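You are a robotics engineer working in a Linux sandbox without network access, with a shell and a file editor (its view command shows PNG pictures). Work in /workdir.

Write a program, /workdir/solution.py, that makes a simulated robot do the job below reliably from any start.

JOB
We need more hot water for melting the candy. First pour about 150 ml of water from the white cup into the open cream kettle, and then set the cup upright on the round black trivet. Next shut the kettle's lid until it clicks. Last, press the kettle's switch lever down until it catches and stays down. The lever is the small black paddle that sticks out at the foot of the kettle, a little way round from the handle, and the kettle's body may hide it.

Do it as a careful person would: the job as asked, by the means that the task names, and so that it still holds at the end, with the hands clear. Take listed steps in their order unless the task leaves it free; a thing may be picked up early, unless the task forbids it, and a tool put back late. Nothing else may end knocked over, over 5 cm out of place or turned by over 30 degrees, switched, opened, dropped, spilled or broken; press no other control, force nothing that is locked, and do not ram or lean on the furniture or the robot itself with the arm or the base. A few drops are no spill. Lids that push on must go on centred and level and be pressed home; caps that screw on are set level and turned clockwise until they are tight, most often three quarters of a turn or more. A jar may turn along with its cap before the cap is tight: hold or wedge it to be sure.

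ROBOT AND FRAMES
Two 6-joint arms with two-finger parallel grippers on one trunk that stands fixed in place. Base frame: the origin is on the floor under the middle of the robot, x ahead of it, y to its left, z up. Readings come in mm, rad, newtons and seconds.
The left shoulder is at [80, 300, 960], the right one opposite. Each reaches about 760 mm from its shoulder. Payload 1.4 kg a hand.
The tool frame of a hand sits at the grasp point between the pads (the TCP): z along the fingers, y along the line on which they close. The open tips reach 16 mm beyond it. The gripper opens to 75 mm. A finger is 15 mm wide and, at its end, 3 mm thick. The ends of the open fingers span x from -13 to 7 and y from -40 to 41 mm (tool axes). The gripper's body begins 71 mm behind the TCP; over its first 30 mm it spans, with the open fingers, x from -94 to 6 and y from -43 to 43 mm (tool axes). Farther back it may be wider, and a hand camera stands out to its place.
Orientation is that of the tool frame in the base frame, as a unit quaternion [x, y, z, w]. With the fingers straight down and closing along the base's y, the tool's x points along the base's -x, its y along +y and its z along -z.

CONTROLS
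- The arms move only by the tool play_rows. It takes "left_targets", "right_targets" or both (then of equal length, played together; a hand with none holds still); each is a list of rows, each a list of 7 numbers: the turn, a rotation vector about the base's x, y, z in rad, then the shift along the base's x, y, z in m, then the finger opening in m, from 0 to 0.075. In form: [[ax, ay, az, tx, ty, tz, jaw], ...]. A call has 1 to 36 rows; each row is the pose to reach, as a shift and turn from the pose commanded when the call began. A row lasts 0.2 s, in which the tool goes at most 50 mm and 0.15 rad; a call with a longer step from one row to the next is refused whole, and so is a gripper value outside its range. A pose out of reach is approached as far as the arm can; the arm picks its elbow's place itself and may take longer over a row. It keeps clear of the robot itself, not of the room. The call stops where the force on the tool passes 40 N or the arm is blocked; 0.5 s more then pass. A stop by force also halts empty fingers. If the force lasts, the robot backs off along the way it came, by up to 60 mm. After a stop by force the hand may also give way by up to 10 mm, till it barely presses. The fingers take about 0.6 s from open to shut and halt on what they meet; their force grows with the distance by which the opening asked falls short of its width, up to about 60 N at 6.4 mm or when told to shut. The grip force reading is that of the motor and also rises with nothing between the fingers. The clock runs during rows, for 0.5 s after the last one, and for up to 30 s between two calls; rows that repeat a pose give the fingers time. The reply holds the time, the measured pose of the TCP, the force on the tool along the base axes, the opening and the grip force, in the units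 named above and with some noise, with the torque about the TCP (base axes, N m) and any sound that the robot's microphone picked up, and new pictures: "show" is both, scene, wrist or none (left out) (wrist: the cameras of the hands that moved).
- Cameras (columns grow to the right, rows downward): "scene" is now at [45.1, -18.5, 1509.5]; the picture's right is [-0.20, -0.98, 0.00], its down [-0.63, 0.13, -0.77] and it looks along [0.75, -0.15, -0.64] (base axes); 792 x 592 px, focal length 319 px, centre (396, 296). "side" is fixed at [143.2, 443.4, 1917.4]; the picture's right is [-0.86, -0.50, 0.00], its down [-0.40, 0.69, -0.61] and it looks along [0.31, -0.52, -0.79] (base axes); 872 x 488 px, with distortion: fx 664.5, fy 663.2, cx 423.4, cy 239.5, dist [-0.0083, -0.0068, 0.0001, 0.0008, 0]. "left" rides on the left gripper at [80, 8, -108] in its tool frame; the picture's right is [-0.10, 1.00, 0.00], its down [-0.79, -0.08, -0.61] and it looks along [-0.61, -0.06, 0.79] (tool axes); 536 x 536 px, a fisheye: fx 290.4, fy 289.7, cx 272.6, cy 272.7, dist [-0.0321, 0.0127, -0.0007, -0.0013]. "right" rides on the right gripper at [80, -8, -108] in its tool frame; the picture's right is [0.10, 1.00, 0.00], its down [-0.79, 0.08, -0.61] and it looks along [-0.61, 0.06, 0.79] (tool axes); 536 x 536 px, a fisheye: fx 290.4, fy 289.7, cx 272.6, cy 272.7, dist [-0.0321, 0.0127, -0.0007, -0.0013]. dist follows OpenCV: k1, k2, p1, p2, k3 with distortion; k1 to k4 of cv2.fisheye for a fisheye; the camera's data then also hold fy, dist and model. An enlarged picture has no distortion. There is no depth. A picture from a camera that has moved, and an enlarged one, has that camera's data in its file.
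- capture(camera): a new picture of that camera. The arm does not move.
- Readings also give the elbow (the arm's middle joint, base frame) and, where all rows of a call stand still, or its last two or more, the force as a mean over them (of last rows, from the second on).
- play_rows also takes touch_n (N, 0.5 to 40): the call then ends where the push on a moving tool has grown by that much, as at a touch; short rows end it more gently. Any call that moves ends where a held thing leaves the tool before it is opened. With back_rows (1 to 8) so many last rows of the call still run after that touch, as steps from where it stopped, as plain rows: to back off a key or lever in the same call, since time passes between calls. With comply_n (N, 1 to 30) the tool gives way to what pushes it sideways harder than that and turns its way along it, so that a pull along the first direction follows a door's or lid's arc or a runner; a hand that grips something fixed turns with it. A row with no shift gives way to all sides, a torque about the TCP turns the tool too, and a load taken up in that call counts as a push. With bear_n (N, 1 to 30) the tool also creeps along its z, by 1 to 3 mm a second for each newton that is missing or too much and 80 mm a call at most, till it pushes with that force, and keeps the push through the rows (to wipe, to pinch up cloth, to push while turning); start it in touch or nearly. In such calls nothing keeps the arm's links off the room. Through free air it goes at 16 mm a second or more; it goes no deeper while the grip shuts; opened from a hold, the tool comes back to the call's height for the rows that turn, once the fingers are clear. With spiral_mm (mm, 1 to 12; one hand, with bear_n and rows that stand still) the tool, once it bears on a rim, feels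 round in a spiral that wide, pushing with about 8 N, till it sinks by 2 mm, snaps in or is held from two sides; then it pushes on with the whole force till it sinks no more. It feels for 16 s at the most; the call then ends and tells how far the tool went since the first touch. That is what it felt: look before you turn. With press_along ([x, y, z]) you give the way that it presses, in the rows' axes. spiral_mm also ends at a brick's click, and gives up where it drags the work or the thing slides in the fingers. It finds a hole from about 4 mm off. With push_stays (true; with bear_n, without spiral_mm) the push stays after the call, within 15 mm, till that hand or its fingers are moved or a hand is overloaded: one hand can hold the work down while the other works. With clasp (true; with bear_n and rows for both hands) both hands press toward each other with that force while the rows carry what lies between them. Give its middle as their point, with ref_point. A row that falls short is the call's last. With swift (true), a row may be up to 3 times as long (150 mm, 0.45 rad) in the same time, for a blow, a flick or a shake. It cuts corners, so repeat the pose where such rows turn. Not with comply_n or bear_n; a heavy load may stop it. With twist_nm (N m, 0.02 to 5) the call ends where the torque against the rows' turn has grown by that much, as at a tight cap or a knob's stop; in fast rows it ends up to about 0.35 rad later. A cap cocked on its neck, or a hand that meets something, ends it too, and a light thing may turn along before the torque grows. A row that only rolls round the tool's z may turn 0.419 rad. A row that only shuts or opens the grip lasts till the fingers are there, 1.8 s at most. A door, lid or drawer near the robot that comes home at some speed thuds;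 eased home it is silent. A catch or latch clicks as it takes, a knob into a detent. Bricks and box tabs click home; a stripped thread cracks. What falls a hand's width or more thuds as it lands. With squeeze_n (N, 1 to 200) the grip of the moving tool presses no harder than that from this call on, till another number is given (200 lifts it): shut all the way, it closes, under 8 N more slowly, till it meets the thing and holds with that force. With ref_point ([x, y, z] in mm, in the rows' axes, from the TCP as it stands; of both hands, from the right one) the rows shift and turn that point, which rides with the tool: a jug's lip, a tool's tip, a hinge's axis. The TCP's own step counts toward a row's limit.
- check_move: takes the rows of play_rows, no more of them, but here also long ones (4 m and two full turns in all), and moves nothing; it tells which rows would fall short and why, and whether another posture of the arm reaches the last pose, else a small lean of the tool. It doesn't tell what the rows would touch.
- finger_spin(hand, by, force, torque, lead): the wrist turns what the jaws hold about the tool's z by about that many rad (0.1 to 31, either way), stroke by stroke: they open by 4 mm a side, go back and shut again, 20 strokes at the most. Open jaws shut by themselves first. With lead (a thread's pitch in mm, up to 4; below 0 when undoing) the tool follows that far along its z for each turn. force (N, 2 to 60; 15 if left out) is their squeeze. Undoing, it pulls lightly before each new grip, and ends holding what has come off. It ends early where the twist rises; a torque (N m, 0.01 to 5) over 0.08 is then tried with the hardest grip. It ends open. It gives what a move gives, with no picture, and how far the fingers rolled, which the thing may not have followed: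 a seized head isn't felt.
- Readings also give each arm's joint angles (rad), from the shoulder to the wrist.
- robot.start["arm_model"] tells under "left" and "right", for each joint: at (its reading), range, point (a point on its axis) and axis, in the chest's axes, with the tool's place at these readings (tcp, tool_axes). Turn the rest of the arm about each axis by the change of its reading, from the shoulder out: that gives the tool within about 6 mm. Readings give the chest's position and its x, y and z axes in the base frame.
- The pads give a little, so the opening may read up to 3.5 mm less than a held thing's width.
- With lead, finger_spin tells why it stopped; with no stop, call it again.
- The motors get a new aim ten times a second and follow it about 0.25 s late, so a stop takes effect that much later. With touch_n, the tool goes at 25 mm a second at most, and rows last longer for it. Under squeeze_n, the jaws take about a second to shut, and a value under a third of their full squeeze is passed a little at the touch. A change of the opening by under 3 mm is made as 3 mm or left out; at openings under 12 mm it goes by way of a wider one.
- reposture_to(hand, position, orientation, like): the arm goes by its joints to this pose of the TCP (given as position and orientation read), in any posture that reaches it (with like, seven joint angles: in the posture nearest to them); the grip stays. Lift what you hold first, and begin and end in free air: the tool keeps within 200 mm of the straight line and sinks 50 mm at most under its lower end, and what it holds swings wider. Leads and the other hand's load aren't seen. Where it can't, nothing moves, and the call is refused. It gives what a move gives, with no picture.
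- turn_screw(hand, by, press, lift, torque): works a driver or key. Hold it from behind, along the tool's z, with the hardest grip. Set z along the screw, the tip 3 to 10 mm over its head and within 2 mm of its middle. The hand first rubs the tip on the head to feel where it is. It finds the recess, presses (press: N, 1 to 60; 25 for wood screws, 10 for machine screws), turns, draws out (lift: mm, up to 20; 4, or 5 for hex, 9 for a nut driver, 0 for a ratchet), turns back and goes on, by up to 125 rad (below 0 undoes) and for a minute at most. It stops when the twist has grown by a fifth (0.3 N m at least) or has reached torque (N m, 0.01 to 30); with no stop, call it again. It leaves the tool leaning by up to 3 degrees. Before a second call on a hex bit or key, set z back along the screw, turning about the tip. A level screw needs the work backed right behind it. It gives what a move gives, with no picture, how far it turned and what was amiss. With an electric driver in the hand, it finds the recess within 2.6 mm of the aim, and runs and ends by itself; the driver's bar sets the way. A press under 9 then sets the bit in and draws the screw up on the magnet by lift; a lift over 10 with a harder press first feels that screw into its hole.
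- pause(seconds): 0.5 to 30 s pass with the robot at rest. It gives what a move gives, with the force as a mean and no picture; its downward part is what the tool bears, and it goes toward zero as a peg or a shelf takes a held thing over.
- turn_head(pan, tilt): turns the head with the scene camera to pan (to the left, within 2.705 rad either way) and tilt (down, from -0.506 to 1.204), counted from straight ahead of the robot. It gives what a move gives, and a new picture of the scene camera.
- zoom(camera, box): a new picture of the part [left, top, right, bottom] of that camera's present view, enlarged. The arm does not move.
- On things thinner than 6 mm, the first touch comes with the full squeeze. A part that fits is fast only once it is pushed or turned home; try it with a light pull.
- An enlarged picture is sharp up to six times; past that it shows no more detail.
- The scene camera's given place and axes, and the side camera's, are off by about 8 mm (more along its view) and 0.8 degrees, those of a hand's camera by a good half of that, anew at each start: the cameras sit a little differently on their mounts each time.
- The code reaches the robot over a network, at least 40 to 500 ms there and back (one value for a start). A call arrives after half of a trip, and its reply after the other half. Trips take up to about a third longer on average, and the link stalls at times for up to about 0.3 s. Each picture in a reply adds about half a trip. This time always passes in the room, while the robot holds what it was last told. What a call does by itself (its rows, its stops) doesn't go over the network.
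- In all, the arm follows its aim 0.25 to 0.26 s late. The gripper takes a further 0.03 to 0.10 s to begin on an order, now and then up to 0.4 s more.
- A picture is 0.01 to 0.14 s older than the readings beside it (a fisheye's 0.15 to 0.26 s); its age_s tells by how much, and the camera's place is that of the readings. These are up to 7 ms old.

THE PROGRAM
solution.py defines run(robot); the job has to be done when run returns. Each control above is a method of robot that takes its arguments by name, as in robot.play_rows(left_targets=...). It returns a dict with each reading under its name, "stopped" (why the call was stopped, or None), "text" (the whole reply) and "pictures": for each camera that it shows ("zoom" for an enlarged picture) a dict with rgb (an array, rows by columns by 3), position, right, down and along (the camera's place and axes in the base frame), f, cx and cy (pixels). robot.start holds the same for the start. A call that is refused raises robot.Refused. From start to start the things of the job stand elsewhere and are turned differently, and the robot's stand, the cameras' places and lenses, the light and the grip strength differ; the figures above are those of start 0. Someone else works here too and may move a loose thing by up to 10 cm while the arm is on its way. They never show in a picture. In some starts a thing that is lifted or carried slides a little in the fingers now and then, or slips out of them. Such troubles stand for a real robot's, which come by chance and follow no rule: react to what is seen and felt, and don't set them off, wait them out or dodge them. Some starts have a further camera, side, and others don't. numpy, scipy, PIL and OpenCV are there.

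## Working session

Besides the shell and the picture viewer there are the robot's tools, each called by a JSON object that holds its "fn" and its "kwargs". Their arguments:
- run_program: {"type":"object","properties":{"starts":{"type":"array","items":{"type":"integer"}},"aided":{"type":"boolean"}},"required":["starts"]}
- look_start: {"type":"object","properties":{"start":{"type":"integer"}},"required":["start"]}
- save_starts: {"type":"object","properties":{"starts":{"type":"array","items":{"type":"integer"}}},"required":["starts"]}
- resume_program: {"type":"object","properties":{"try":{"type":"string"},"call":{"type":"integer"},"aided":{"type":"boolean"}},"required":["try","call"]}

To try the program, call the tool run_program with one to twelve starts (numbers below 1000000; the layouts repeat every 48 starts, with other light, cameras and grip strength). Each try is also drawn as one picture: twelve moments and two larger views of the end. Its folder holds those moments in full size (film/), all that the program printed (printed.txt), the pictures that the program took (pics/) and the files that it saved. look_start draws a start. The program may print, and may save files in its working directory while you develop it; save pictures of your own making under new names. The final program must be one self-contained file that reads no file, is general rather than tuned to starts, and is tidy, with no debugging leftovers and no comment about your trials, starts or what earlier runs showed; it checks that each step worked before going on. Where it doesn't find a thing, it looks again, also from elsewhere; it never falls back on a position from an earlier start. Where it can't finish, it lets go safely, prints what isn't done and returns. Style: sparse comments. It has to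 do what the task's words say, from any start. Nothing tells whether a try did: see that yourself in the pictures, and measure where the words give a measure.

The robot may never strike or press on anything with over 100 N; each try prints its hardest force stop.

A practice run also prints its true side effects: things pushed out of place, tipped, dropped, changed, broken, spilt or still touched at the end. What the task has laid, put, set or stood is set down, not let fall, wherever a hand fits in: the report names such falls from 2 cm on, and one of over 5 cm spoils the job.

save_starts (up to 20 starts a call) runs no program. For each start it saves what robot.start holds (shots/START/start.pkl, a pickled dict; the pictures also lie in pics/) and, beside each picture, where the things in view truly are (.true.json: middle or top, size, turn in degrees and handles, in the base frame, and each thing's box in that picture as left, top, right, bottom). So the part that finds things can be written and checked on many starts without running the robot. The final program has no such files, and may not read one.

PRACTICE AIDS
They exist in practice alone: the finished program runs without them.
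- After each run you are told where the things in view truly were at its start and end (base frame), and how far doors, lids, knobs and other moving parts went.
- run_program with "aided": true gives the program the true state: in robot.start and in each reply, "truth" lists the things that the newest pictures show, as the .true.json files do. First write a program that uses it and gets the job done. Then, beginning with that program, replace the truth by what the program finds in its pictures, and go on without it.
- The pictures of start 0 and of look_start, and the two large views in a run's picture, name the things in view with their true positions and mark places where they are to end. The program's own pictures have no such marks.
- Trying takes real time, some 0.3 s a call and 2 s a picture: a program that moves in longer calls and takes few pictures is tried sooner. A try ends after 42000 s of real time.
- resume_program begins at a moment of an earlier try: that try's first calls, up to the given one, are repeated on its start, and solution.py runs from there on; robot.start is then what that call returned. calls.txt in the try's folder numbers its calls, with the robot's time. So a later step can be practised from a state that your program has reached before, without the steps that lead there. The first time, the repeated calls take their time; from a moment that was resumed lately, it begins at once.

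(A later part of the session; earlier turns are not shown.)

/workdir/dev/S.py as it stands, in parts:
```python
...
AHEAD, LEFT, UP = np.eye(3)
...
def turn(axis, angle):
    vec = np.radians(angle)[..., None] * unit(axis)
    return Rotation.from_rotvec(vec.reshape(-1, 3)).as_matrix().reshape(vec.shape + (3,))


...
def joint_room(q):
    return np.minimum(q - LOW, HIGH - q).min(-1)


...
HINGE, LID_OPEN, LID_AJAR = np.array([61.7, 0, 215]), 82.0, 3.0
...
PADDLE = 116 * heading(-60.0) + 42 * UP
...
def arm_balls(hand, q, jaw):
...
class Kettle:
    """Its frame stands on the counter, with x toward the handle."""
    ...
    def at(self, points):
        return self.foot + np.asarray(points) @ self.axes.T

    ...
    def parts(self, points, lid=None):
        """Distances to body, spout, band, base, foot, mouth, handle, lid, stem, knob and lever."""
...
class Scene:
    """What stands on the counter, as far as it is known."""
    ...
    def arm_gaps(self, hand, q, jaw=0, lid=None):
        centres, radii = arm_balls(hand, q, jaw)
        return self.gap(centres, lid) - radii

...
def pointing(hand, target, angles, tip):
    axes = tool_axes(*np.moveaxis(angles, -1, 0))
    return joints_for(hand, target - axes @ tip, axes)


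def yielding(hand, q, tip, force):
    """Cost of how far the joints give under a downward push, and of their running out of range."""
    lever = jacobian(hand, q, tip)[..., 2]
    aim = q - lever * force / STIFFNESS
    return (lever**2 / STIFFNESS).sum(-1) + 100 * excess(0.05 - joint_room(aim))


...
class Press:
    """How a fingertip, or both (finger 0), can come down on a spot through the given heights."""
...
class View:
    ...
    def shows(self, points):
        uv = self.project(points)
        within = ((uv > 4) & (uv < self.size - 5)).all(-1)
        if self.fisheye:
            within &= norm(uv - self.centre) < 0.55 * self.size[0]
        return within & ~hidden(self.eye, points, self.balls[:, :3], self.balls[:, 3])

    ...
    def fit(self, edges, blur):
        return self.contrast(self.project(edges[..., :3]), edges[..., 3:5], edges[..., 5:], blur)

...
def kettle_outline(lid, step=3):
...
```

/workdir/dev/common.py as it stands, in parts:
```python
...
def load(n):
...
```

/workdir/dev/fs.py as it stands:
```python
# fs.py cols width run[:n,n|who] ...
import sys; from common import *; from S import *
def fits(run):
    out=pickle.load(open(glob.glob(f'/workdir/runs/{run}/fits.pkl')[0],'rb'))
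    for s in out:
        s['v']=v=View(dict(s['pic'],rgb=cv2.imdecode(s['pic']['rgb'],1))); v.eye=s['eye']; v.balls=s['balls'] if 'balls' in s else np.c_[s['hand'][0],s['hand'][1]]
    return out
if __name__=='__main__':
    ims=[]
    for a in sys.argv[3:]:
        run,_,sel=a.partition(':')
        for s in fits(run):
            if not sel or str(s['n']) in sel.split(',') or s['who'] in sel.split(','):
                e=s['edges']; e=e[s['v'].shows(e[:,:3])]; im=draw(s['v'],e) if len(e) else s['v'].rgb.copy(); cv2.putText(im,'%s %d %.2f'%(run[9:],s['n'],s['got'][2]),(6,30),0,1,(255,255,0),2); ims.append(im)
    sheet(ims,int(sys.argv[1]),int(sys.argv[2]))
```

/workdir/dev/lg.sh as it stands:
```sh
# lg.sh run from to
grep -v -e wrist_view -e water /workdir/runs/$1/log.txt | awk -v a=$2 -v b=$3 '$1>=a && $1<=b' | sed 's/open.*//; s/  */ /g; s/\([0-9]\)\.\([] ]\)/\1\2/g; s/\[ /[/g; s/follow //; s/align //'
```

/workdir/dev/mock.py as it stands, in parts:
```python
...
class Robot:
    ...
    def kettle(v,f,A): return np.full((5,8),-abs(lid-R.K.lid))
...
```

```bash
cd /workdir/dev && cat ../runs/023_start27/printed.txt | head -40; sh lg.sh 023_start27 0 400 | grep -n -e "pour plan" -e "!!" -e " pour " | head -40; ls ../runs/023_start27 ../runs/023_start27/film
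```

```text
Setback: the kettle is not open
Setback: the kettle is not open
Setback: the kettle is not open
Setback: the kettle is not open
Setback: the cup has slipped out
Not done: pouring the water, standing the cup on the trivet, shutting the lid, switching the kettle on.
r25 192ml o6.9 o6.5/199ml r25 192ml low:pick_cup=0.45 o8.1 o7.2/201ml r25 192ml o7.9 o7.8/200ml r25 191ml o7.4 o6.8/201ml o5.9/61ml r30 55ml STOP@135 err18@135 t394
8: 10 pour plan left 35.0 50 [117 -130 17 36 -57 -50 -13 -15 -3 -16 46 86 67 57]
9: 10 pour plan left 30.0 43 [112 -130 6 21 -52 -32 -10 -13 -1 -9 73 86 68 60]
10: 10 pour plan left 25.0 42 [111 -129 3 9 -32 -52 -10 -13 -10 -13 57 85 68 60]
11: 10 pour plan right 35.0 96 [175 -90 -11 16 -58 -37 -23 -28 8 -11 109 89 68 59]
12: 10 pour plan right 30.0 69 [160 -90 10 38 -27 -41 -10 -28 12 -21 96 77 59 54]
13: 10 pour plan right 25.0 53 [157 -87 18 34 -15 -50 -3 -25 4 -21 69 80 66 53]
39: 38 pour plan left 35.0 50 [116 -131 21 43 -54 -43 -13 -15 13 -3 62 86 67 57]
40: 38 pour plan left 30.0 43 [114 -129 10 25 -52 -45 -10 -13 -0 -10 63 87 70 60]
41: 38 pour plan left 25.0 41 [113 -122 22 33 -52 -60 -8 -13 3 -15 57 90 66 60]
42: 38 pour plan right 35.0 97 [177 -87 -29 10 -49 -49 -23 -28 6 -5 109 90 70 55]
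43: 38 pour plan right 30.0 69 [160 -90 5 33 -36 -35 -10 -28 20 -12 101 77 68 49]
44: 38 pour plan right 25.0 54 [155 -88 26 39 6 -58 -3 -25 7 -23 60 78 58 59]
70: 66 pour plan left 35.0 50 [117 -131 13 40 -53 -50 -14 -16 10 -4 57 85 67 59]
71: 66 pour plan left 30.0 41 [114 -128 20 37 -49 -19 -9 -13 6 -7 87 86 68 60]
72: 66 pour plan left 25.0 40 [113 -125 21 38 -60 -60 -8 -13 10 -8 68 90 69 60]
73: 66 pour plan right 35.0 96 [176 -88 -13 12 -53 -41 -23 -28 9 -8 105 90 66 57]
74: 66 pour plan right 30.0 71 [159 -92 15 40 -41 -34 -11 -28 21 -19 107 77 68 59]
75: 66 pour plan right 25.0 54 [156 -89 18 41 -48 -55 -3 -26 8 -24 92 80 61 58]
100: 93 pour plan left 35.0 51 [112 -135 27 45 -56 -59 -15 -15 -3 -15 38 84 70 57]
101: 93 pour plan left 30.0 42 [114 -128 17 38 -49 -58 -9 -13 12 -2 44 86 69 60]
102: 93 pour plan left 25.0 44 [120 -123 -12 -2 -35 -58 -10 -17 -11 -15 56 89 67 59]
103: 93 pour plan right 35.0 98 [176 -89 -8 42 -60 -53 -20 -28 28 -22 97 87 62 34]
104: 93 pour plan right 30.0 68 [161 -88 23 44 -33 -46 -9 -28 6 11 95 76 67 54]
105: 93 pour plan right 25.0 54 [157 -87 -9 28 -8 -45 -2 -26 -9 -22 78 80 65 54]
118:106 pour plan right 25.0 66 [176 -85 -15 22 -31 -50 -13 -25 5 -10 99 83 57 40]
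120:108 right pour [685 -7 1233] err [0 -1 -1] F [0 0 -3] [1 1 -2] o 5.9
121:109 right pour [666 -77 1227] err [2 1 -10] F [0 0 -3] [-6 -3 -8] o 5.9
137:126 pour plan left 35.0 31 [125 -103 15 21 -21 -28 2 -10 8 -6 59 76 65 60]
138:126 pour plan right 35.0 47 [167 -74 -17 -9 9 -26 -14 -7 -7 -24 73 71 65 59]
139:126 pour plan right 30.0 29 [168 -63 -7 -2 -2 -51 5 -11 4 -12 59 71 62 60]
147:135 !! stopped in row 10 (right hand): the held thing left the tool; the commanded pose is now the measured one
../runs/023_start27:
calls.txt
film
film.png
fits.pkl
log.txt
moves.pkl
pics
printed.txt
solution.py

../runs/023_start27/film:
00_0s.png
01_17s.png
02_50s.png
03_79s.png
04_99s.png
05_137s.png
06_163s.png
07_202s.png
08_239s.png
09_287s.png
10_346s.png
11_395s.png
```

```bash
cd /workdir/dev && sh lg.sh 023_start27 94 136; python3 fs.py 3 520 023_start27:105,106,107,108,109,110,111,112,113,114 ; python3 -c "
from fs import *
for s in fits('023_start27'): print(s['n'],s['who'],end='; ')"
```

```text
 94 right travel [496 -53 1090] err [0 1 -1] F [0 0 0] [-4 -3 -3] o 49.7
 95 right pick_cup [496 -54 1060] err [-0 0 -5] F [0 0 0] [2 1 1] o 49.7
 96 pick_cup 0.47 [488 -21 1000] d [14 1 -10] tilt 0.0>2.8 yaw -60 
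 97 right pick_cup [508 -51 1036] err [-2 0 -2] F [0 0 0] [-3 -1 0] o 49.7
 98 pick_cup 0.47 [488 -21 1001] d [1 0 1] tilt 2.8>2.3 yaw -60 
 99 right pick_cup [510 -52 1008] err [-1 0 -1] F [0 0 0] [-0 -0 4] o 49.7
100 right pick_cup [509 -53 997] err [-1 -0 -1] F [0 0 0] [2 1 2] o 49.7
102 right pick_cup [510 -51 1033] err [-1 0 -1] F [0 0 -5] [4 1 -6] o 7.4
103 see_held_cup 0.58 [492 -14 1033] d [4 5 -2] tilt 2.1>6.0 yaw -62 
104 right travel [567 22 1262] err [-1 1 -2] F [0 0 -5] [-6 -3 -8] o 6.8
105 see_held_cup 0.75 [534 57 1272] d [-14 -2 9] tilt 32.1>32.1 yaw -57 
106 find_kettle 0.55 [658 46 911] d [-0 -0 1] tilt 0.0>0.0 yaw 107 
106 pour plan right 25.0 66 [176 -85 -15 22 -31 -50 -13 -25 5 -10 99 83 57 40]
107 right travel [665 -75 1231] err [1 2 -5] F [0 0 -5] [-3 -3 -8] o 5.9
108 right pour [685 -7 1233] err [0 -1 -1] F [0 0 -3] [1 1 -2] o 5.9
109 right pour [666 -77 1227] err [2 1 -10] F [0 0 -3] [-6 -3 -8] o 5.9
110 right travel [537 102 1239] err [-2 -1 -1] F [0 0 -3] [-2 -1 -2] o 5.9
111 see_held_cup 0.77 [507 136 1250] d [5 2 -2] tilt 31.6>28.9 yaw -57 
112 find_kettle 0.56 [659 47 910] d [0 0 -0] tilt 0.0>0.0 yaw 106 
113 right travel [494 -62 1044] err [-2 -1 -1] F [0 0 -3] [3 2 -2] o 4.8
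114 see_held_cup 0.70 [468 -23 1043] d [-5 -1 -11] tilt 0.6>4.2 yaw -60 
115 right set_cup_down [500 -61 1027] err [-1 -0 -1] F [0 0 -3] [0 0 -1] o 4.8
116 see_held_cup 0.70 [472 -22 1029] d [-1 0 -0] tilt 0.2>0.2 yaw -57 
117 right set_cup_down [502 -61 1009] err [0 -0 2] F [0 0 -3] [0 1 -1] o 4.7
118 right set_cup_down [503 -60 1008] err [2 0 6] F [0 0 -3] [0 1 1] o 4.7
119 right set_cup_down [503 -61 1007] err [2 -1 1] F [0 0 0] [-2 -2 -1] o 4.7
122 right rise [501 -62 1060] err [-0 -1 -0] F [0 0 0] [-0 -0 -2] o 39.6
123 right travel [252 -480 1073] err [-1 1 0] F [0 0 0] [2 -0 3] o 39.6
124 find_kettle 0.54 [656 45 913] d [-2 -1 3] tilt 0.0>0.0 yaw 107 
125 find_trivet 0.64 [606 -351 911] d [0 -0 -0] tilt 0.0>0.0 yaw 0 
126 find_cup 0.66 [477 -21 1010] d [3 1 0] tilt 0.0>0.0 yaw -0 
126 pour plan left 35.0 31 [125 -103 15 21 -21 -28 2 -10 8 -6 59 76 65 60]
126 pour plan right 35.0 47 [167 -74 -17 -9 9 -26 -14 -7 -7 -24 73 71 65 59]
126 pour plan right 30.0 29 [168 -63 -7 -2 -2 -51 5 -11 4 -12 59 71 62 60]
127 right travel [498 -52 1090] err [-1 1 -0] F [0 0 0] [-4 -3 -1] o 49.7
128 right pick_cup [498 -52 1060] err [-1 1 -3] F [0 0 0] [1 1 2] o 49.7
129 pick_cup 0.50 [490 -20 1000] d [13 0 -11] tilt 0.0>2.2 yaw -60 
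130 right pick_cup [511 -51 1033] err [-1 0 -2] F [0 0 0] [-1 -0 1] o 49.7
131 pick_cup 0.51 [492 -20 999] d [2 -0 -1] tilt 2.2>2.9 yaw -60 
132 right pick_cup [514 -53 1004] err [-0 -0 -1] F [0 0 0] [-0 1 2] o 49.7
133 right pick_cup [514 -52 992] err [-0 0 -2] F [0 0 0] [-4 -2 1] o 49.7
135 !! stopped in row 10 (right hand): the held thing left the tool; the commanded pose is now the measured one
135 right pick_cup [519 -48 1047] err [4 3 17] F [0 0 -3] [0 0 -0] o 0.0
6 find_kettle; 8 find_trivet; 10 find_cup; 13 pick_cup; 15 pick_cup; 20 see_held_cup; 22 see_held_cup; 23 find_kettle; 25 see_held_cup; 27 see_held_cup; 36 find_kettle; 37 find_trivet; 38 find_cup; 41 pick_cup; 43 pick_cup; 48 see_held_cup; 50 see_held_cup; 51 find_kettle; 53 see_held_cup; 55 see_held_cup; 64 find_kettle; 65 find_trivet; 66 find_cup; 69 pick_cup; 71 pick_cup; 76 see_held_cup; 78 see_held_cup; 79 find_kettle; 81 see_held_cup; 83 see_held_cup; 91 find_kettle; 92 find_trivet; 93 find_cup; 96 pick_cup; 98 pick_cup; 103 see_held_cup; 105 see_held_cup; 106 find_kettle; 111 see_held_cup; 112 find_kettle; 114 see_held_cup; 116 see_held_cup; 124 find_kettle; 125 find_trivet; 126 find_cup; 129 pick_cup; 131 pick_cup; 
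```

```bash
cd /workdir/dev && python3 fs.py 3 520 023_start27:23,106,112,124,105,111
```

```text
(no output)
```

View /workdir/dev/v/a.png

```text
The path /workdir/dev/v/a.png does not exist. Please provide a valid path.
```

```bash
cd /workdir/dev && cat common.py; ls -la /workdir/v/a.png
```

```text
import pickle, json, glob, os, numpy as np
def load(n):
    s=pickle.load(open(f'/workdir/shots/{n}/start.pkl','rb'))
    T={}
    for f in sorted(glob.glob(f'/workdir/shots/{n}/pics/*.true.json')):
        cam=os.path.basename(f).split('_')[1].split('.')[0]
        for t in json.load(open(f))['things']:
            d=T.setdefault(t['name'],dict(t,boxes={}))
            if 'box' in t: d['boxes'][cam]=t['box']
    return s,T
def starts():
    return sorted(int(x) for x in os.listdir('/workdir/shots'))
import cv2
def pic(f):
    c=json.load(open(f.replace('.png','.json')))
    c={k:(np.array(v) if isinstance(v,list) else v) for k,v in c.items()}
    c['rgb']=cv2.imread(f)[...,::-1].copy(); return c
def shots(run):
    out={}
    for tag,p,T,pose,hold in pickle.load(open(f'/workdir/runs/{run}/shots.pkl','rb')):
        out[tag]=(dict(p,rgb=cv2.imdecode(p['rgb'],1)),T,pose,hold)
    return out
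RUNS=['016_start0']+['018_start%d'%n for n in(1,8,13,16,27,29)]
def sheet(ims,cols,w,h=None,f='/workdir/v/a.png'):
    h=h or int(w*.75); out=[]
    for im in ims:
        k=min(w/im.shape[1],h/im.shape[0]); im=cv2.resize(im,None,fx=k,fy=k,interpolation=cv2.INTER_AREA)
        if im.ndim==2: im=np.dstack([im]*3)
        o=np.zeros((h+1,w+1,3),np.uint8); o[:im.shape[0],:im.shape[1]]=im; out.append(o)
    while len(out)%cols: out.append(out[0]*0)
    cv2.imwrite(f,np.vstack([np.hstack(out[i:i+cols]) for i in range(0,len(out),cols)])[...,::-1])
np.set_printoptions(precision=1,suppress=True,linewidth=170)
def draw(view,edges,im=None,col=None,blur=1.3):
    im=view.rgb.copy() if im is None else im
    f=view.fit(edges,blur)
    for u,q in zip(view.project(edges[:,:3]),f):
        if np.isfinite(u).all() and abs(u).max()<5000: cv2.circle(im,(int(u[0]*8),int(u[1]*8)),6,col or ((0,255,0) if q>.2 else (255,0,0)),-1,cv2.LINE_AA,3)
    return im
-rw-r--r-- 1 agent agent 1558387 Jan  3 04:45 /workdir/v/a.png
```

View /workdir/v/a.png

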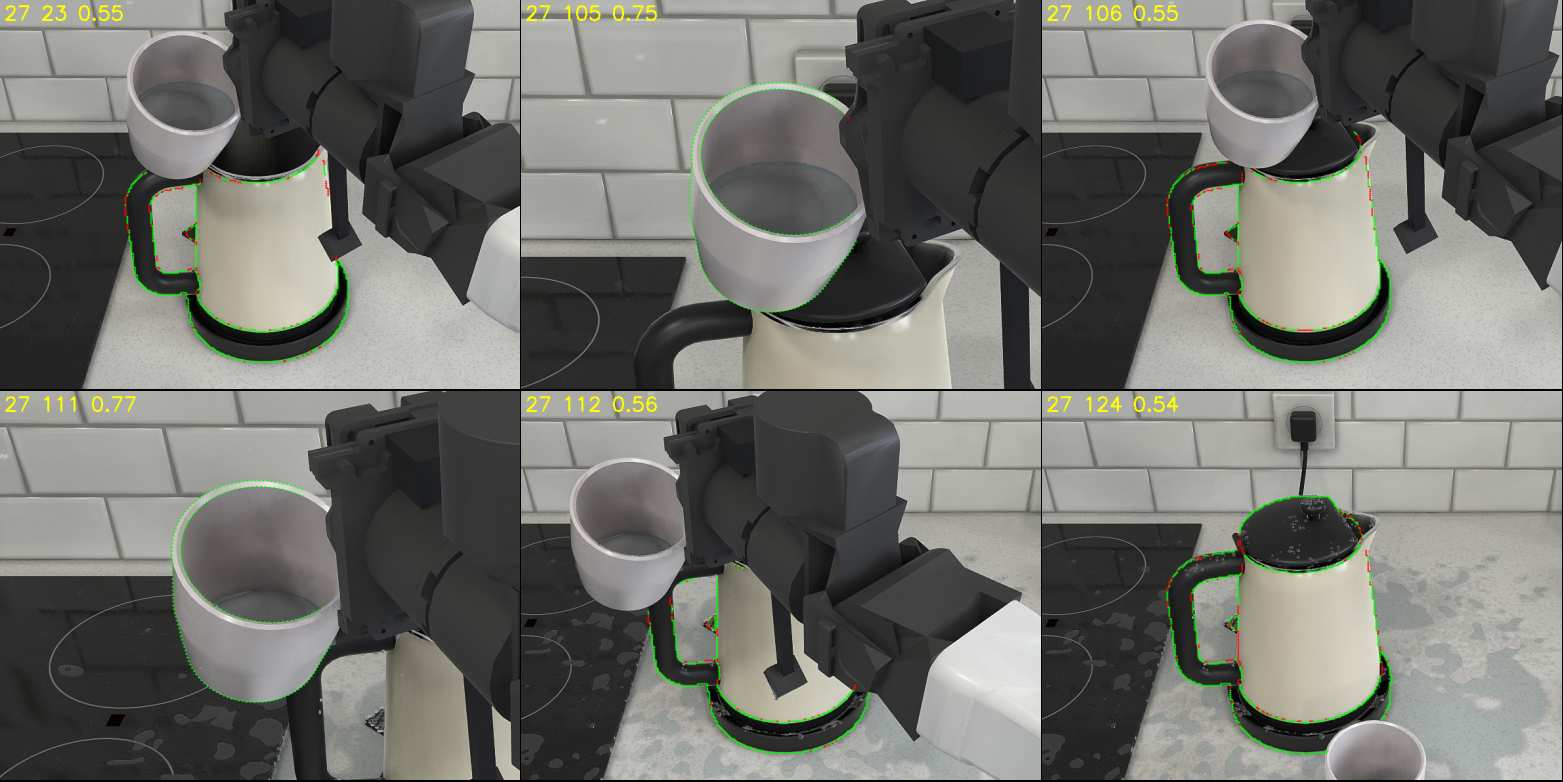

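```bash
cd /workdir/dev && python3 fs.py 4 390 023_start27:36,51,64,79,91,96,103,105; sh lg.sh 023_start27 76 93 | grep -v "pour plan"
```

```text
 76 see_held_cup 0.59 [486 -19 1034] d [3 4 -2] tilt 2.4>4.3 yaw -55 
 77 right travel [564 43 1256] err [-1 -0 -3] F [0 0 -5] [-4 -4 -8] o 7.8
 78 see_held_cup 0.75 [530 73 1265] d [-14 -5 9] tilt 31.5>33.1 yaw -58 
 79 find_kettle 0.56 [658 47 911] d [0 0 1] tilt 0.0>0.0 yaw 107 
 80 right travel [493 -59 1035] err [-2 -2 -3] F [0 0 -5] [5 3 -3] o 7.8
 81 see_held_cup 0.66 [460 -25 1045] d [-8 -0 -7] tilt 0.6>0.4 yaw -57 
 82 right set_cup_down [502 -56 1021] err [-0 0 1] F [0 0 -5] [0 0 -2] o 7.8
 83 see_held_cup 0.67 [469 -23 1032] d [0 -1 1] tilt 0.1>0.3 yaw -56 
 84 right set_cup_down [502 -56 1001] err [-1 0 1] F [0 0 -5] [-4 -3 -3] o 7.8
 85 right set_cup_down [504 -54 1001] err [2 1 6] F [0 0 -5] [0 -0 -2] o 7.8
 86 right set_cup_down [505 -57 999] err [2 -1 1] F [0 0 0] [1 2 1] o 7.7
 89 right rise [504 -58 1052] err [-1 -1 -1] F [0 0 0] [0 -1 -3] o 39.6
 90 right travel [249 -480 1072] err [-4 0 -1] F [0 0 0] [2 1 0] o 39.6
 91 find_kettle 0.58 [655 46 913] d [-3 -1 3] tilt 0.0>0.0 yaw 107 
 92 find_trivet 0.64 [606 -351 911] d [-0 0 0] tilt 0.0>0.0 yaw -0 
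 93 find_cup 0.62 [474 -22 1010] d [5 1 -0] tilt 0.0>0.0 yaw 0 
```

View /workdir/v/a.png

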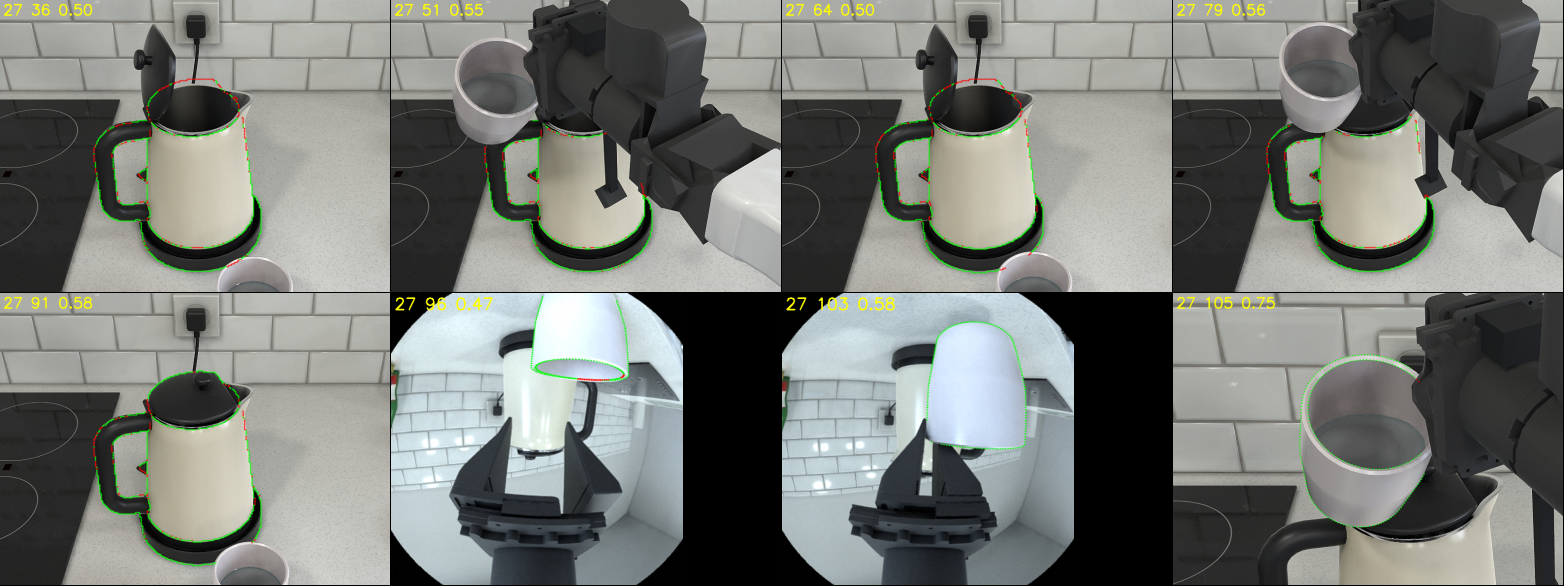

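```bash
cd /workdir/dev && cat > t1.py <<'E'
from fs import *
for run in ('023_start27','023_start13','023_start10','023_start15'):
  for s in fits(run):
    if s['who']=='find_kettle':
        v=s['v']; foot,axes,fit=s['got']; out=[]
        for lid in (LID_AJAR,45.,LID_OPEN):
            e=kettle_outline(lid,3)(v,foot,axes); e=e[v.shows(e[:,:3])]; out.append('%.3f(%d)'%(v.fit(e,3).mean(),len(e)))
        print(run,s['n'],*out,s['pose']['right'][0],s['pose']['left'][0])
E
python3 t1.py; sh lg.sh 023_start27 20 23;  sh lg.sh 023_start27 48 51
```

```text
023_start27 6 0.603(858) 0.567(922) 0.596(994) [ 253.4 -480.7 1070.8] [ 253.1  479.9 1070.7]
023_start27 23 0.693(680) 0.692(684) 0.692(684) [ 565.3   49.5 1255.6] [ 253.1  480.  1070.7]
023_start27 36 0.598(874) 0.569(939) 0.537(998) [ 252.5 -479.1 1073. ] [ 253.1  480.  1070.7]
023_start27 51 0.702(635) 0.697(640) 0.695(654) [ 565.9   85.4 1238.4] [ 253.1  480.  1070.7]
023_start27 64 0.596(851) 0.564(924) 0.533(982) [ 251.8 -480.6 1073.9] [ 253.1  480.  1070.8]
023_start27 79 0.693(690) 0.692(692) 0.692(692) [ 563.8   43.4 1256.1] [ 253.1  480.  1070.8]
023_start27 91 0.675(846) 0.564(914) 0.545(968) [ 249.  -479.9 1072.2] [ 253.1  480.  1070.8]
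023_start27 106 0.675(756) 0.675(759) 0.675(759) [ 567.4   22.1 1262.4] [ 253.1  480.  1070.8]
023_start27 112 0.710(482) 0.710(483) 0.710(483) [ 536.8  101.5 1238.9] [ 253.1  480.1 1070.8]
023_start27 124 0.657(838) 0.545(910) 0.531(960) [ 252.4 -479.5 1073.3] [ 253.1  480.1 1070.8]
023_start13 6 0.607(852) 0.574(921) 0.685(989) [ 252.5 -481.9 1071.8] [ 253.3  480.4 1071.5]
023_start13 23 0.737(490) 0.728(493) 0.728(492) [ 497.1  141.6 1240.5] [ 253.3  480.4 1071.5]
023_start13 35 0.617(873) 0.582(935) 0.652(1010) [ 254.6 -479.8 1073.9] [ 253.3  480.4 1071.5]
023_start13 50 0.732(505) 0.722(508) 0.722(508) [ 502.8  142.9 1239.4] [ 253.3  480.5 1071.5]
023_start13 63 0.614(874) 0.580(938) 0.653(1025) [ 253.8 -479.4 1075.8] [ 253.3  480.5 1071.6]
023_start13 78 0.741(521) 0.736(524) 0.736(524) [ 502.5  141.5 1236.7] [ 253.3  480.5 1071.6]
023_start13 91 0.619(874) 0.585(937) 0.658(1006) [ 256.  -476.6 1073.3] [ 253.3  480.5 1071.6]
023_start13 106 0.730(549) 0.726(550) 0.726(550) [ 498.4  134.  1246.5] [ 253.3  480.5 1071.6]
023_start13 119 0.619(872) 0.583(935) 0.653(1005) [ 255.8 -480.1 1076.2] [ 253.3  480.5 1071.6]
023_start13 134 0.728(552) 0.724(554) 0.724(554) [ 503.7  142.  1242.8] [ 253.3  480.5 1071.7]
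023_start10 6 0.547(852) 0.530(927) 0.597(1010) [ 253.6 -480.6 1070.7] [ 252.7  480.2 1070.9]
023_start10 23 0.393(805) 0.387(871) 0.486(956) [ 254.  -481.1 1071.4] [ 606.3  -16.2 1104. ]
023_start10 45 0.537(867) 0.524(936) 0.603(1026) [ 254.1 -481.1 1071.4] [ 252.6  478.5 1075.8]
023_start10 49 0.611(865) 0.535(934) 0.469(1022) [ 254.1 -481.1 1071.4] [ 253.3  480.5 1073.9]
023_start10 65 0.582(855) 0.543(921) 0.472(1003) [ 254.1 -481.2 1071.5] [ 252.5  480.8 1074. ]
023_start10 79 0.570(863) 0.533(929) 0.462(1009) [ 254.2 -481.  1071.4] [ 251.6  480.8 1067.4]
023_start10 95 0.571(857) 0.520(934) 0.465(1016) [ 254.3 -480.9 1071.4] [ 248.1  481.6 1063.9]
023_start15 6 0.550(888) 0.519(964) 0.607(1064) [ 250.4 -479.7 1070.7] [ 251.   481.7 1070.7]
023_start15 23 0.544(908) 0.518(970) 0.602(1062) [ 250.4 -479.8 1070.7] [ 535.4  -79.9 1064.3]
023_start15 83 0.557(906) 0.532(966) 0.609(1064) [ 252.8 -480.1 1076.2] [ 252.9  478.2 1074.9]
023_start15 87 0.628(893) 0.533(974) 0.463(1070) [ 252.8 -480.  1076.2] [ 256.4  479.8 1074.6]
023_start15 102 0.605(888) 0.540(964) 0.470(1059) [ 252.8 -480.  1076.2] [ 255.9  478.8 1074.5]
 20 see_held_cup 0.59 [473 -23 1033] d [5 6 -2] tilt 2.3>4.5 yaw -60 
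 21 right travel [565 50 1256] err [-0 1 -1] F [0 0 -5] [-6 -4 -8] o 6.5
 22 see_held_cup 0.76 [530 84 1265] d [-15 -2 8] tilt 32.0>32.9 yaw -56 
 23 find_kettle 0.55 [659 46 909] d [0 0 -1] tilt 0.0>0.0 yaw 107 
 48 see_held_cup 0.57 [480 -22 1036] d [3 2 2] tilt 2.1>2.6 yaw -62 
 49 right travel [566 85 1238] err [-1 0 0] F [0 0 -5] [-6 -5 -9] o 7.2
 50 see_held_cup 0.75 [527 116 1250] d [-14 -0 7] tilt 31.8>36.7 yaw -54 
 51 find_kettle 0.55 [658 46 910] d [-0 0 0] tilt 0.0>0.0 yaw 107 
```

```bash
cd /workdir/dev && python3 fs.py 2 780 023_start27:6 023_start13:6; python3 -c "
from common import *
for n in (27,13,0,8):
    s,T=load(n); print(n,{k:v for k,v in T['kettle'].items() if k not in('boxes','box')})"
```

```text
27 {'name': 'kettle', 'centre': [650.0, 80.0, 1024.0], 'size': [219.0, 156.0, 196.0], 'yaw': 110.0, 'tilt': 0, 'foot_top_z': [926.0, 1122.0], 'handles': [[618.0, 168.0, 1039.0]]}
13 {'name': 'kettle', 'centre': [600.0, 130.0, 1024.0], 'size': [219.0, 156.0, 196.0], 'yaw': 110.0, 'tilt': 0, 'foot_top_z': [926.0, 1122.0], 'handles': [[568.0, 218.0, 1039.0]]}
0 {'name': 'kettle', 'centre': [550.0, 80.0, 1024.0], 'size': [219.0, 156.0, 196.0], 'yaw': 110.0, 'tilt': 0, 'foot_top_z': [926.0, 1122.0], 'handles': [[518.0, 168.0, 1039.0]]}
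8 {'name': 'kettle', 'centre': [600.0, 30.0, 1024.0], 'size': [219.0, 156.0, 196.0], 'yaw': 110.0, 'tilt': 0, 'foot_top_z': [926.0, 1122.0], 'handles': [[568.0, 118.0, 1039.0]]}
```

View /workdir/v/a.png

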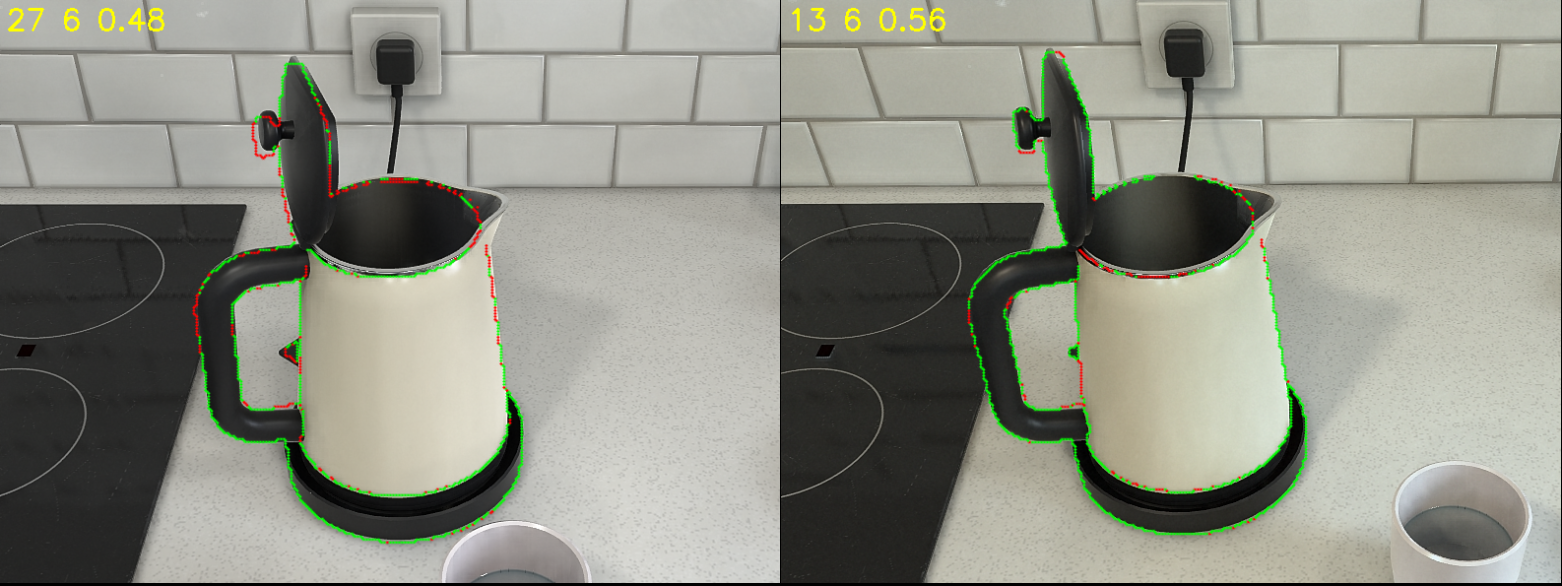

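```bash
cd /workdir/dev && sh lg.sh 023_start10 65 112; python3 fs.py 4 390 023_start10:kettle_from
```

```text
 65 find_kettle 0.47 [611 193 909] d [0 1 -1] tilt 0.0>0.0 yaw 108 
 65 press plan left 79 [-30 32 5]
 65 press plan right 3240 [26 10 97]
 66 left travel [655 397 1031] err [2 0 1] F [0 0 0] [9 3 3] o 74.9
 67 kettle_from 0.57 [610 196 904] d [-1 3 -6] tilt 0.0>2.6 yaw 109 
 67 press plan left 96 [-27 34 5]
 68 left line_up [703 319 983] err [0 -0 -2] F [0 0 0] [-6 -1 -1] o 74.9
 69 kettle_from 0.57 [618 190 905] d [8 -6 1] tilt 2.6>1.9 yaw 108 
 70 left switch_on [714 313 959] err [3 -0 1] F [0 0 0] [1 0 1] o 74.9
 71 left press [712 314 958] err [-2 0 -0] F [0 0 3] [-1 1 2] o 74.9
 72 left press [712 314 957] err [-2 1 -1] F [0 0 6] [-11 -2 2] o 74.9
 73 !! stopped in row 2 (left hand): the arm was blocked (forearm on something outside); the commanded pose is now the measured one
 73 left press [714 314 962] err [-0 1 4] F [0 0 10] [-6 -0 -0] o 74.9
 74 left press [713 312 959] err [-1 -1 -0] F [0 0 1] [1 0 1] o 74.9
 75 left switch_on [707 314 964] err [-3 1 -20] F [0 0 0] [5 -0 -0] o 74.9
 77 left switch_on [659 401 1011] err [-3 1 -11] F [0 0 0] [14 4 4] o 74.9
 78 left travel [252 481 1067] err [-2 1 -6] F [0 0 0] [0 1 -1] o 74.9
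 79 find_kettle 0.49 [610 193 909] d [-0 0 -1] tilt 0.0>0.0 yaw 108 
 79 press plan left 79 [-30 32 5]
 79 press plan right 3240 [26 10 97]
 80 left travel [650 397 1023] err [-3 1 -7] F [0 0 0] [-8 -3 -2] o 74.9
 81 kettle_from 0.56 [610 194 902] d [-1 1 -8] tilt 0.0>2.7 yaw 109 
 81 press plan left 97 [-27 34 5]
 82 left line_up [701 319 977] err [-1 1 -6] F [0 0 0] [-13 -0 -3] o 74.9
 83 kettle_from 0.59 [618 189 897] d [8 -6 -5] tilt 2.7>3.2 yaw 109 
 84 left switch_on [711 312 959] err [2 2 1] F [0 0 0] [15 1 3] o 74.9
 85 left press [711 313 957] err [0 1 -2] F [0 0 3] [9 0 4] o 74.9
 86 left press [710 313 956] err [-1 1 -3] F [0 0 6] [6 2 6] o 74.9
 87 left press [710 314 954] err [-1 2 -5] F [0 0 10] [-10 -1 6] o 74.9
 88 left press [709 314 952] err [-3 2 -7] F [0 0 14] [2 -1 11] o 74.9
 89 !! stopped in row 4 (left hand): the arm was blocked (forearm on something outside); the commanded pose is now the measured one
 89 left press [711 313 958] err [0 1 -1] F [0 0 18] [-6 -1 -1] o 74.9
 90 left press [711 312 958] err [-0 0 -1] F [0 0 1] [2 1 1] o 74.9
 91 left switch_on [704 312 969] err [-5 2 -16] F [0 0 0] [-2 -0 -1] o 74.9
 93 left switch_on [656 399 1004] err [-6 1 -17] F [0 0 0] [1 -0 -2] o 74.9
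 94 left travel [248 482 1064] err [-5 1 -9] F [0 0 0] [2 -1 0] o 74.9
 95 find_kettle 0.50 [612 192 909] d [1 -1 -1] tilt 0.0>0.0 yaw 111 
 95 press plan left 79 [-30 32 5]
 95 press plan right 3240 [26 10 97]
 96 left travel [648 397 1022] err [-5 1 -8] F [0 0 0] [-6 -2 -2] o 74.9
 97 kettle_from 0.56 [611 195 901] d [-0 2 -9] tilt 0.0>3.4 yaw 111 
 97 press plan left 80 [-25 36 5]
 98 left line_up [696 321 976] err [-4 0 -7] F [0 0 0] [-7 0 -2] o 74.9
 99 kettle_from 0.62 [615 193 897] d [5 -3 -4] tilt 3.4>3.9 yaw 111 
100 left switch_on [703 316 962] err [0 -0 3] F [0 0 0] [10 1 2] o 74.9
101 left press [701 316 960] err [-2 -1 -2] F [0 0 3] [2 0 3] o 74.9
102 left press [698 318 959] err [-4 2 -3] F [0 0 6] [-4 -1 4] o 74.9
103 !! None heard: click
103 left press [699 333 947] err [-3 16 -15] F [0 0 10] [-2 1 8] o 74.9
104 left press [701 333 948] err [-2 17 -14] F [0 0 1] [6 2 1] o 74.9
105 left switch_on [698 318 974] err [-4 1 -12] F [0 0 0] [-1 1 1] o 74.9
107 left switch_on [653 402 1007] err [-6 1 -14] F [0 0 0] [9 2 1] o 74.9
108 left travel [248 481 1066] err [-5 1 -8] F [0 0 0] [2 1 3] o 74.9
```

```bash
cd /workdir/dev && ls ../runs/023_start10/film ../runs/023_start10/pics | tr '\n' ' '; sed -n '68,76p;86,91p;100,105p' ../runs/023_start10/calls.txt | cut -c1-150
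```

```text
../runs/023_start10/film: 00_0s.png 01_11s.png 02_44s.png 03_56s.png 04_88s.png 05_116s.png 06_145s.png 07_181s.png 08_217s.png 09_243s.png 10_287s.png 11_330s.png  ../runs/023_start10/pics: 000_left.json 000_left.png 000_right.json 000_right.png 000_scene.json 000_scene.png 000_side.json 000_side.png 007_scene.json 007_scene.png 008_zoom.json 008_zoom.png 009_scene.json 009_scene.png 010_zoom.json 010_zoom.png 011_scene.json 011_scene.png 012_zoom.json 012_zoom.png 016_left.json 016_left.png 019_left.json 019_left.png 026_left.json 026_left.png 029_zoom.json 029_zoom.png 030_zoom.json 030_zoom.png 038_zoom.json 038_zoom.png 041_zoom.json 041_zoom.png 042_zoom.json 042_zoom.png 044_zoom.json 044_zoom.png 057_zoom.json 057_zoom.png 058_zoom.json 058_zoom.png 059_zoom.json 059_zoom.png 065_zoom.json 065_zoom.png 067_left.json 067_left.png 070_left.json 070_left.png 084_zoom.json 084_zoom.png 087_left.json 087_left.png 089_left.json 089_left.png 097_left.json 097_left.png 101_zoom.json 101_zoom.png 103_left.json 103_left.png 106_left.json 106_left.png 116_left.json 116_left.png 120_zoom.json 120_zoom.png 122_left.json 122_left.png 125_left.json 125_left.png 132_left.json 132_left.png 68 223.9 s play_rows
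69 224.3 s capture
70 229.2 s play_rows
71 230.9 s play_rows
72 232.6 s play_rows
73 233.7 s play_rows
74 236.0 s play_rows
75 238.3 s play_rows
76 238.7 s capture
86 272.0 s play_rows
87 273.7 s play_rows
88 275.4 s play_rows
89 277.6 s play_rows
90 280.1 s play_rows
91 282.3 s play_rows
100 311.3 s play_rows
101 313.0 s play_rows
102 314.7 s play_rows
103 316.4 s play_rows
104 318.6 s play_rows
105 321.3 s play_rows
```

View /workdir/v/a.png

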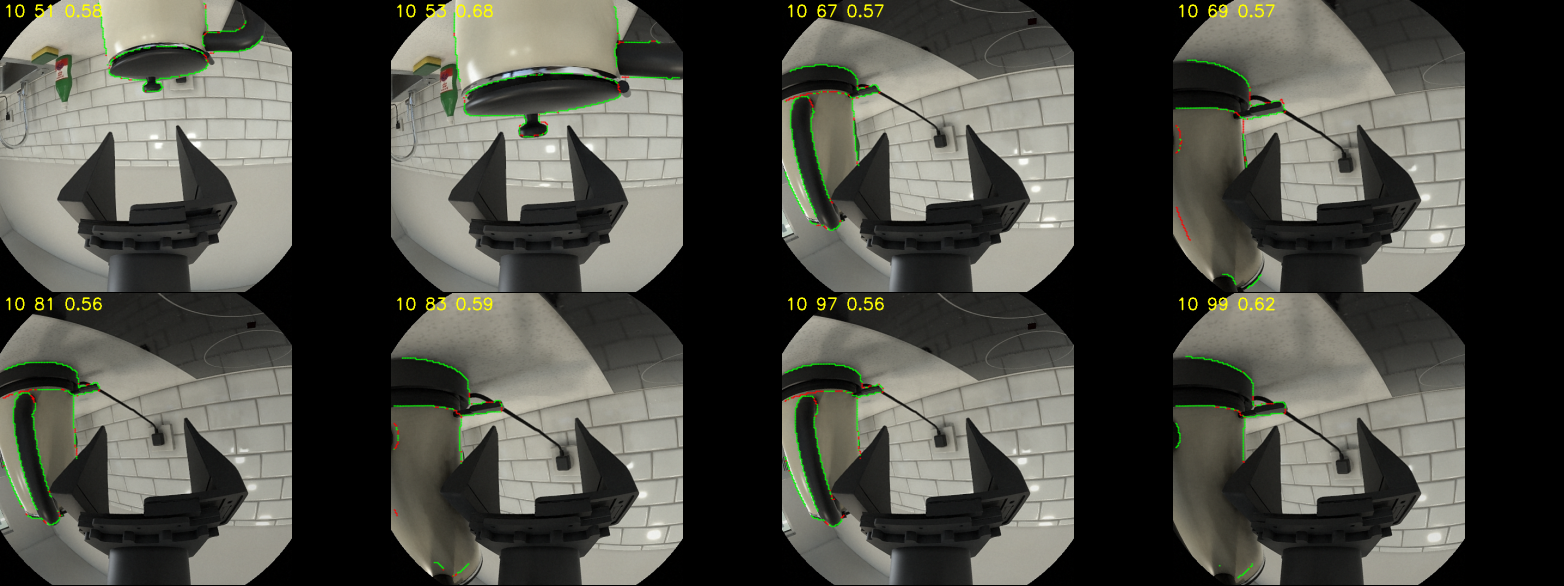

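```bash
cd /workdir/dev && cat > lv.py <<'E'
import sys; from common import *; from S import *
LAY=[(561,50),(561,100),(561,150),(611,0),(611,100),(611,150),(611,200),(661,50),(561,200),(661,100),(661,150)]
NAMES=['f%d'%i for i in range(18)]+['body']*9+['mot']*3+['mot2']+['cam','stalk','stalk']+['fore%d'%i for i in range(6)]+['wr','wrtop']
PARTS='body spout band base foot mouth handle lid stem knob lever'.split()
def show(sc,p,x):
    q,span=pointing(p.hand,p.spot+p.heights[:,None]*UP,np.array(x,float),p.tip)
    g=sc.arm_gaps(p.hand,q,p.jaw).min(0); g[[(1-p.finger)//2+k for k in (0,2)]]=99
    c,r=arm_balls(p.hand,q[-1],p.jaw)
    def what(i):
        pp=sc.kettle.parts(c[i])[:-1]
        return 'ctr' if c[i,2]-916<pp.min() else PARTS[pp.argmin()]
    print('  ',np.round(x),'span',int(span.max()),'room %.2f'%joint_room(q).min(),'yield %.0f'%yielding(p.hand,q[-1],p.tip,30),[(NAMES[i],what(i),int(g[i])) for i in np.argsort(g)[:4]])
if __name__=='__main__':
  for x,y in LAY:
    k=Kettle(np.array([x,y,910.]),turn(UP,110.),0.); sc=Scene(k)
    p=Press(sc,'left',k.at(PADDLE),75.,-1,[32,5,-8],115); print((x,y),int(p.cost),end=''); show(sc,p,p.angles)
    if (x,y)==(611,200):
        for a in ([-50,25,37],[-45,22,30],[-40,25,20],[-55,20,37],[-45,25,-37],[-45,35,60]): show(sc,p,a)
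E
python3 lv.py
```

```text
(561, 50) 23   [-35.  38.  -2.] span 488 room 0.87 yield 8 [('f13', 'body', 17), ('cam', 'ctr', 17), ('f11', 'body', 18), ('f0', 'ctr', 19)]
(561, 100) 22   [-38.  38.  -2.] span 492 room 0.81 yield 7 [('f13', 'body', 18), ('cam', 'ctr', 18), ('f0', 'ctr', 18), ('f11', 'body', 20)]
(561, 150) 22   [-34.  38.  -3.] span 488 room 0.86 yield 7 [('f11', 'body', 17), ('f0', 'ctr', 17), ('cam', 'ctr', 17), ('f13', 'body', 17)]
(611, 0) 65   [-64.  16.  44.] span 504 room 0.61 yield 10 [('cam', 'ctr', 16), ('f17', 'handle', 16), ('body', 'handle', 17), ('f5', 'ctr', 24)]
(611, 100) 57   [-27.  35.   2.] span 504 room 0.63 yield 9 [('wr', 'handle', 11), ('f13', 'body', 11), ('cam', 'ctr', 11), ('f11', 'body', 11)]
(611, 150) 62   [-29.  33.   6.] span 504 room 0.63 yield 9 [('wr', 'handle', 9), ('cam', 'ctr', 10), ('f13', 'body', 10), ('f11', 'body', 13)]
(611, 200) 76   [-31.  30.  11.] span 504 room 0.63 yield 9 [('f17', 'body', 7), ('wr', 'handle', 7), ('cam', 'ctr', 8), ('f13', 'body', 8)]
   [-50  25  37] span 518 room 0.41 yield 8 [('f17', 'body', -7), ('f15', 'body', 5), ('f13', 'body', 15), ('body', 'body', 16)]
   [-45  22  30] span 499 room 0.67 yield 8 [('f17', 'body', -4), ('f15', 'body', 5), ('cam', 'ctr', 10), ('f13', 'body', 13)]
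   [-40  25  20] span 502 room 0.66 yield 8 [('f17', 'body', 0), ('cam', 'ctr', 4), ('f15', 'body', 7), ('f13', 'body', 11)]
   [-55  20  37] span 518 room 0.41 yield 8 [('f17', 'body', 3), ('f15', 'body', 13), ('body', 'handle', 14), ('cam', 'ctr', 15)]
   [-45  25 -37] span 526 room 0.41 yield 8 [('cam', 'ctr', -25), ('f0', 'ctr', -21), ('f2', 'ctr', -18), ('f4', 'ctr', -15)]
   [-45  35  60] span 518 room 0.40 yield 8 [('f17', 'body', -28), ('f15', 'body', -12), ('body', 'body', -11), ('wr', 'handle', -7)]
(661, 50) 134   [-53.  11.  44.] span 507 room 0.58 yield 11 [('body', 'handle', 4), ('cam', 'ctr', 4), ('f17', 'body', 7), ('f15', 'body', 15)]
(561, 200) 27   [-34.  38.  -2.] span 494 room 0.78 yield 7 [('cam', 'ctr', 16), ('f13', 'body', 17), ('f11', 'body', 17), ('f0', 'ctr', 18)]
(661, 100) 135   [-52.  12.  44.] span 506 room 0.60 yield 11 [('body', 'handle', 3), ('f17', 'body', 3), ('cam', 'ctr', 6), ('f15', 'body', 12)]
(661, 150) 140   [-51.  11.  43.] span 507 room 0.57 yield 10 [('f17', 'body', 2), ('body', 'handle', 3), ('cam', 'ctr', 4), ('f15', 'body', 12)]
```

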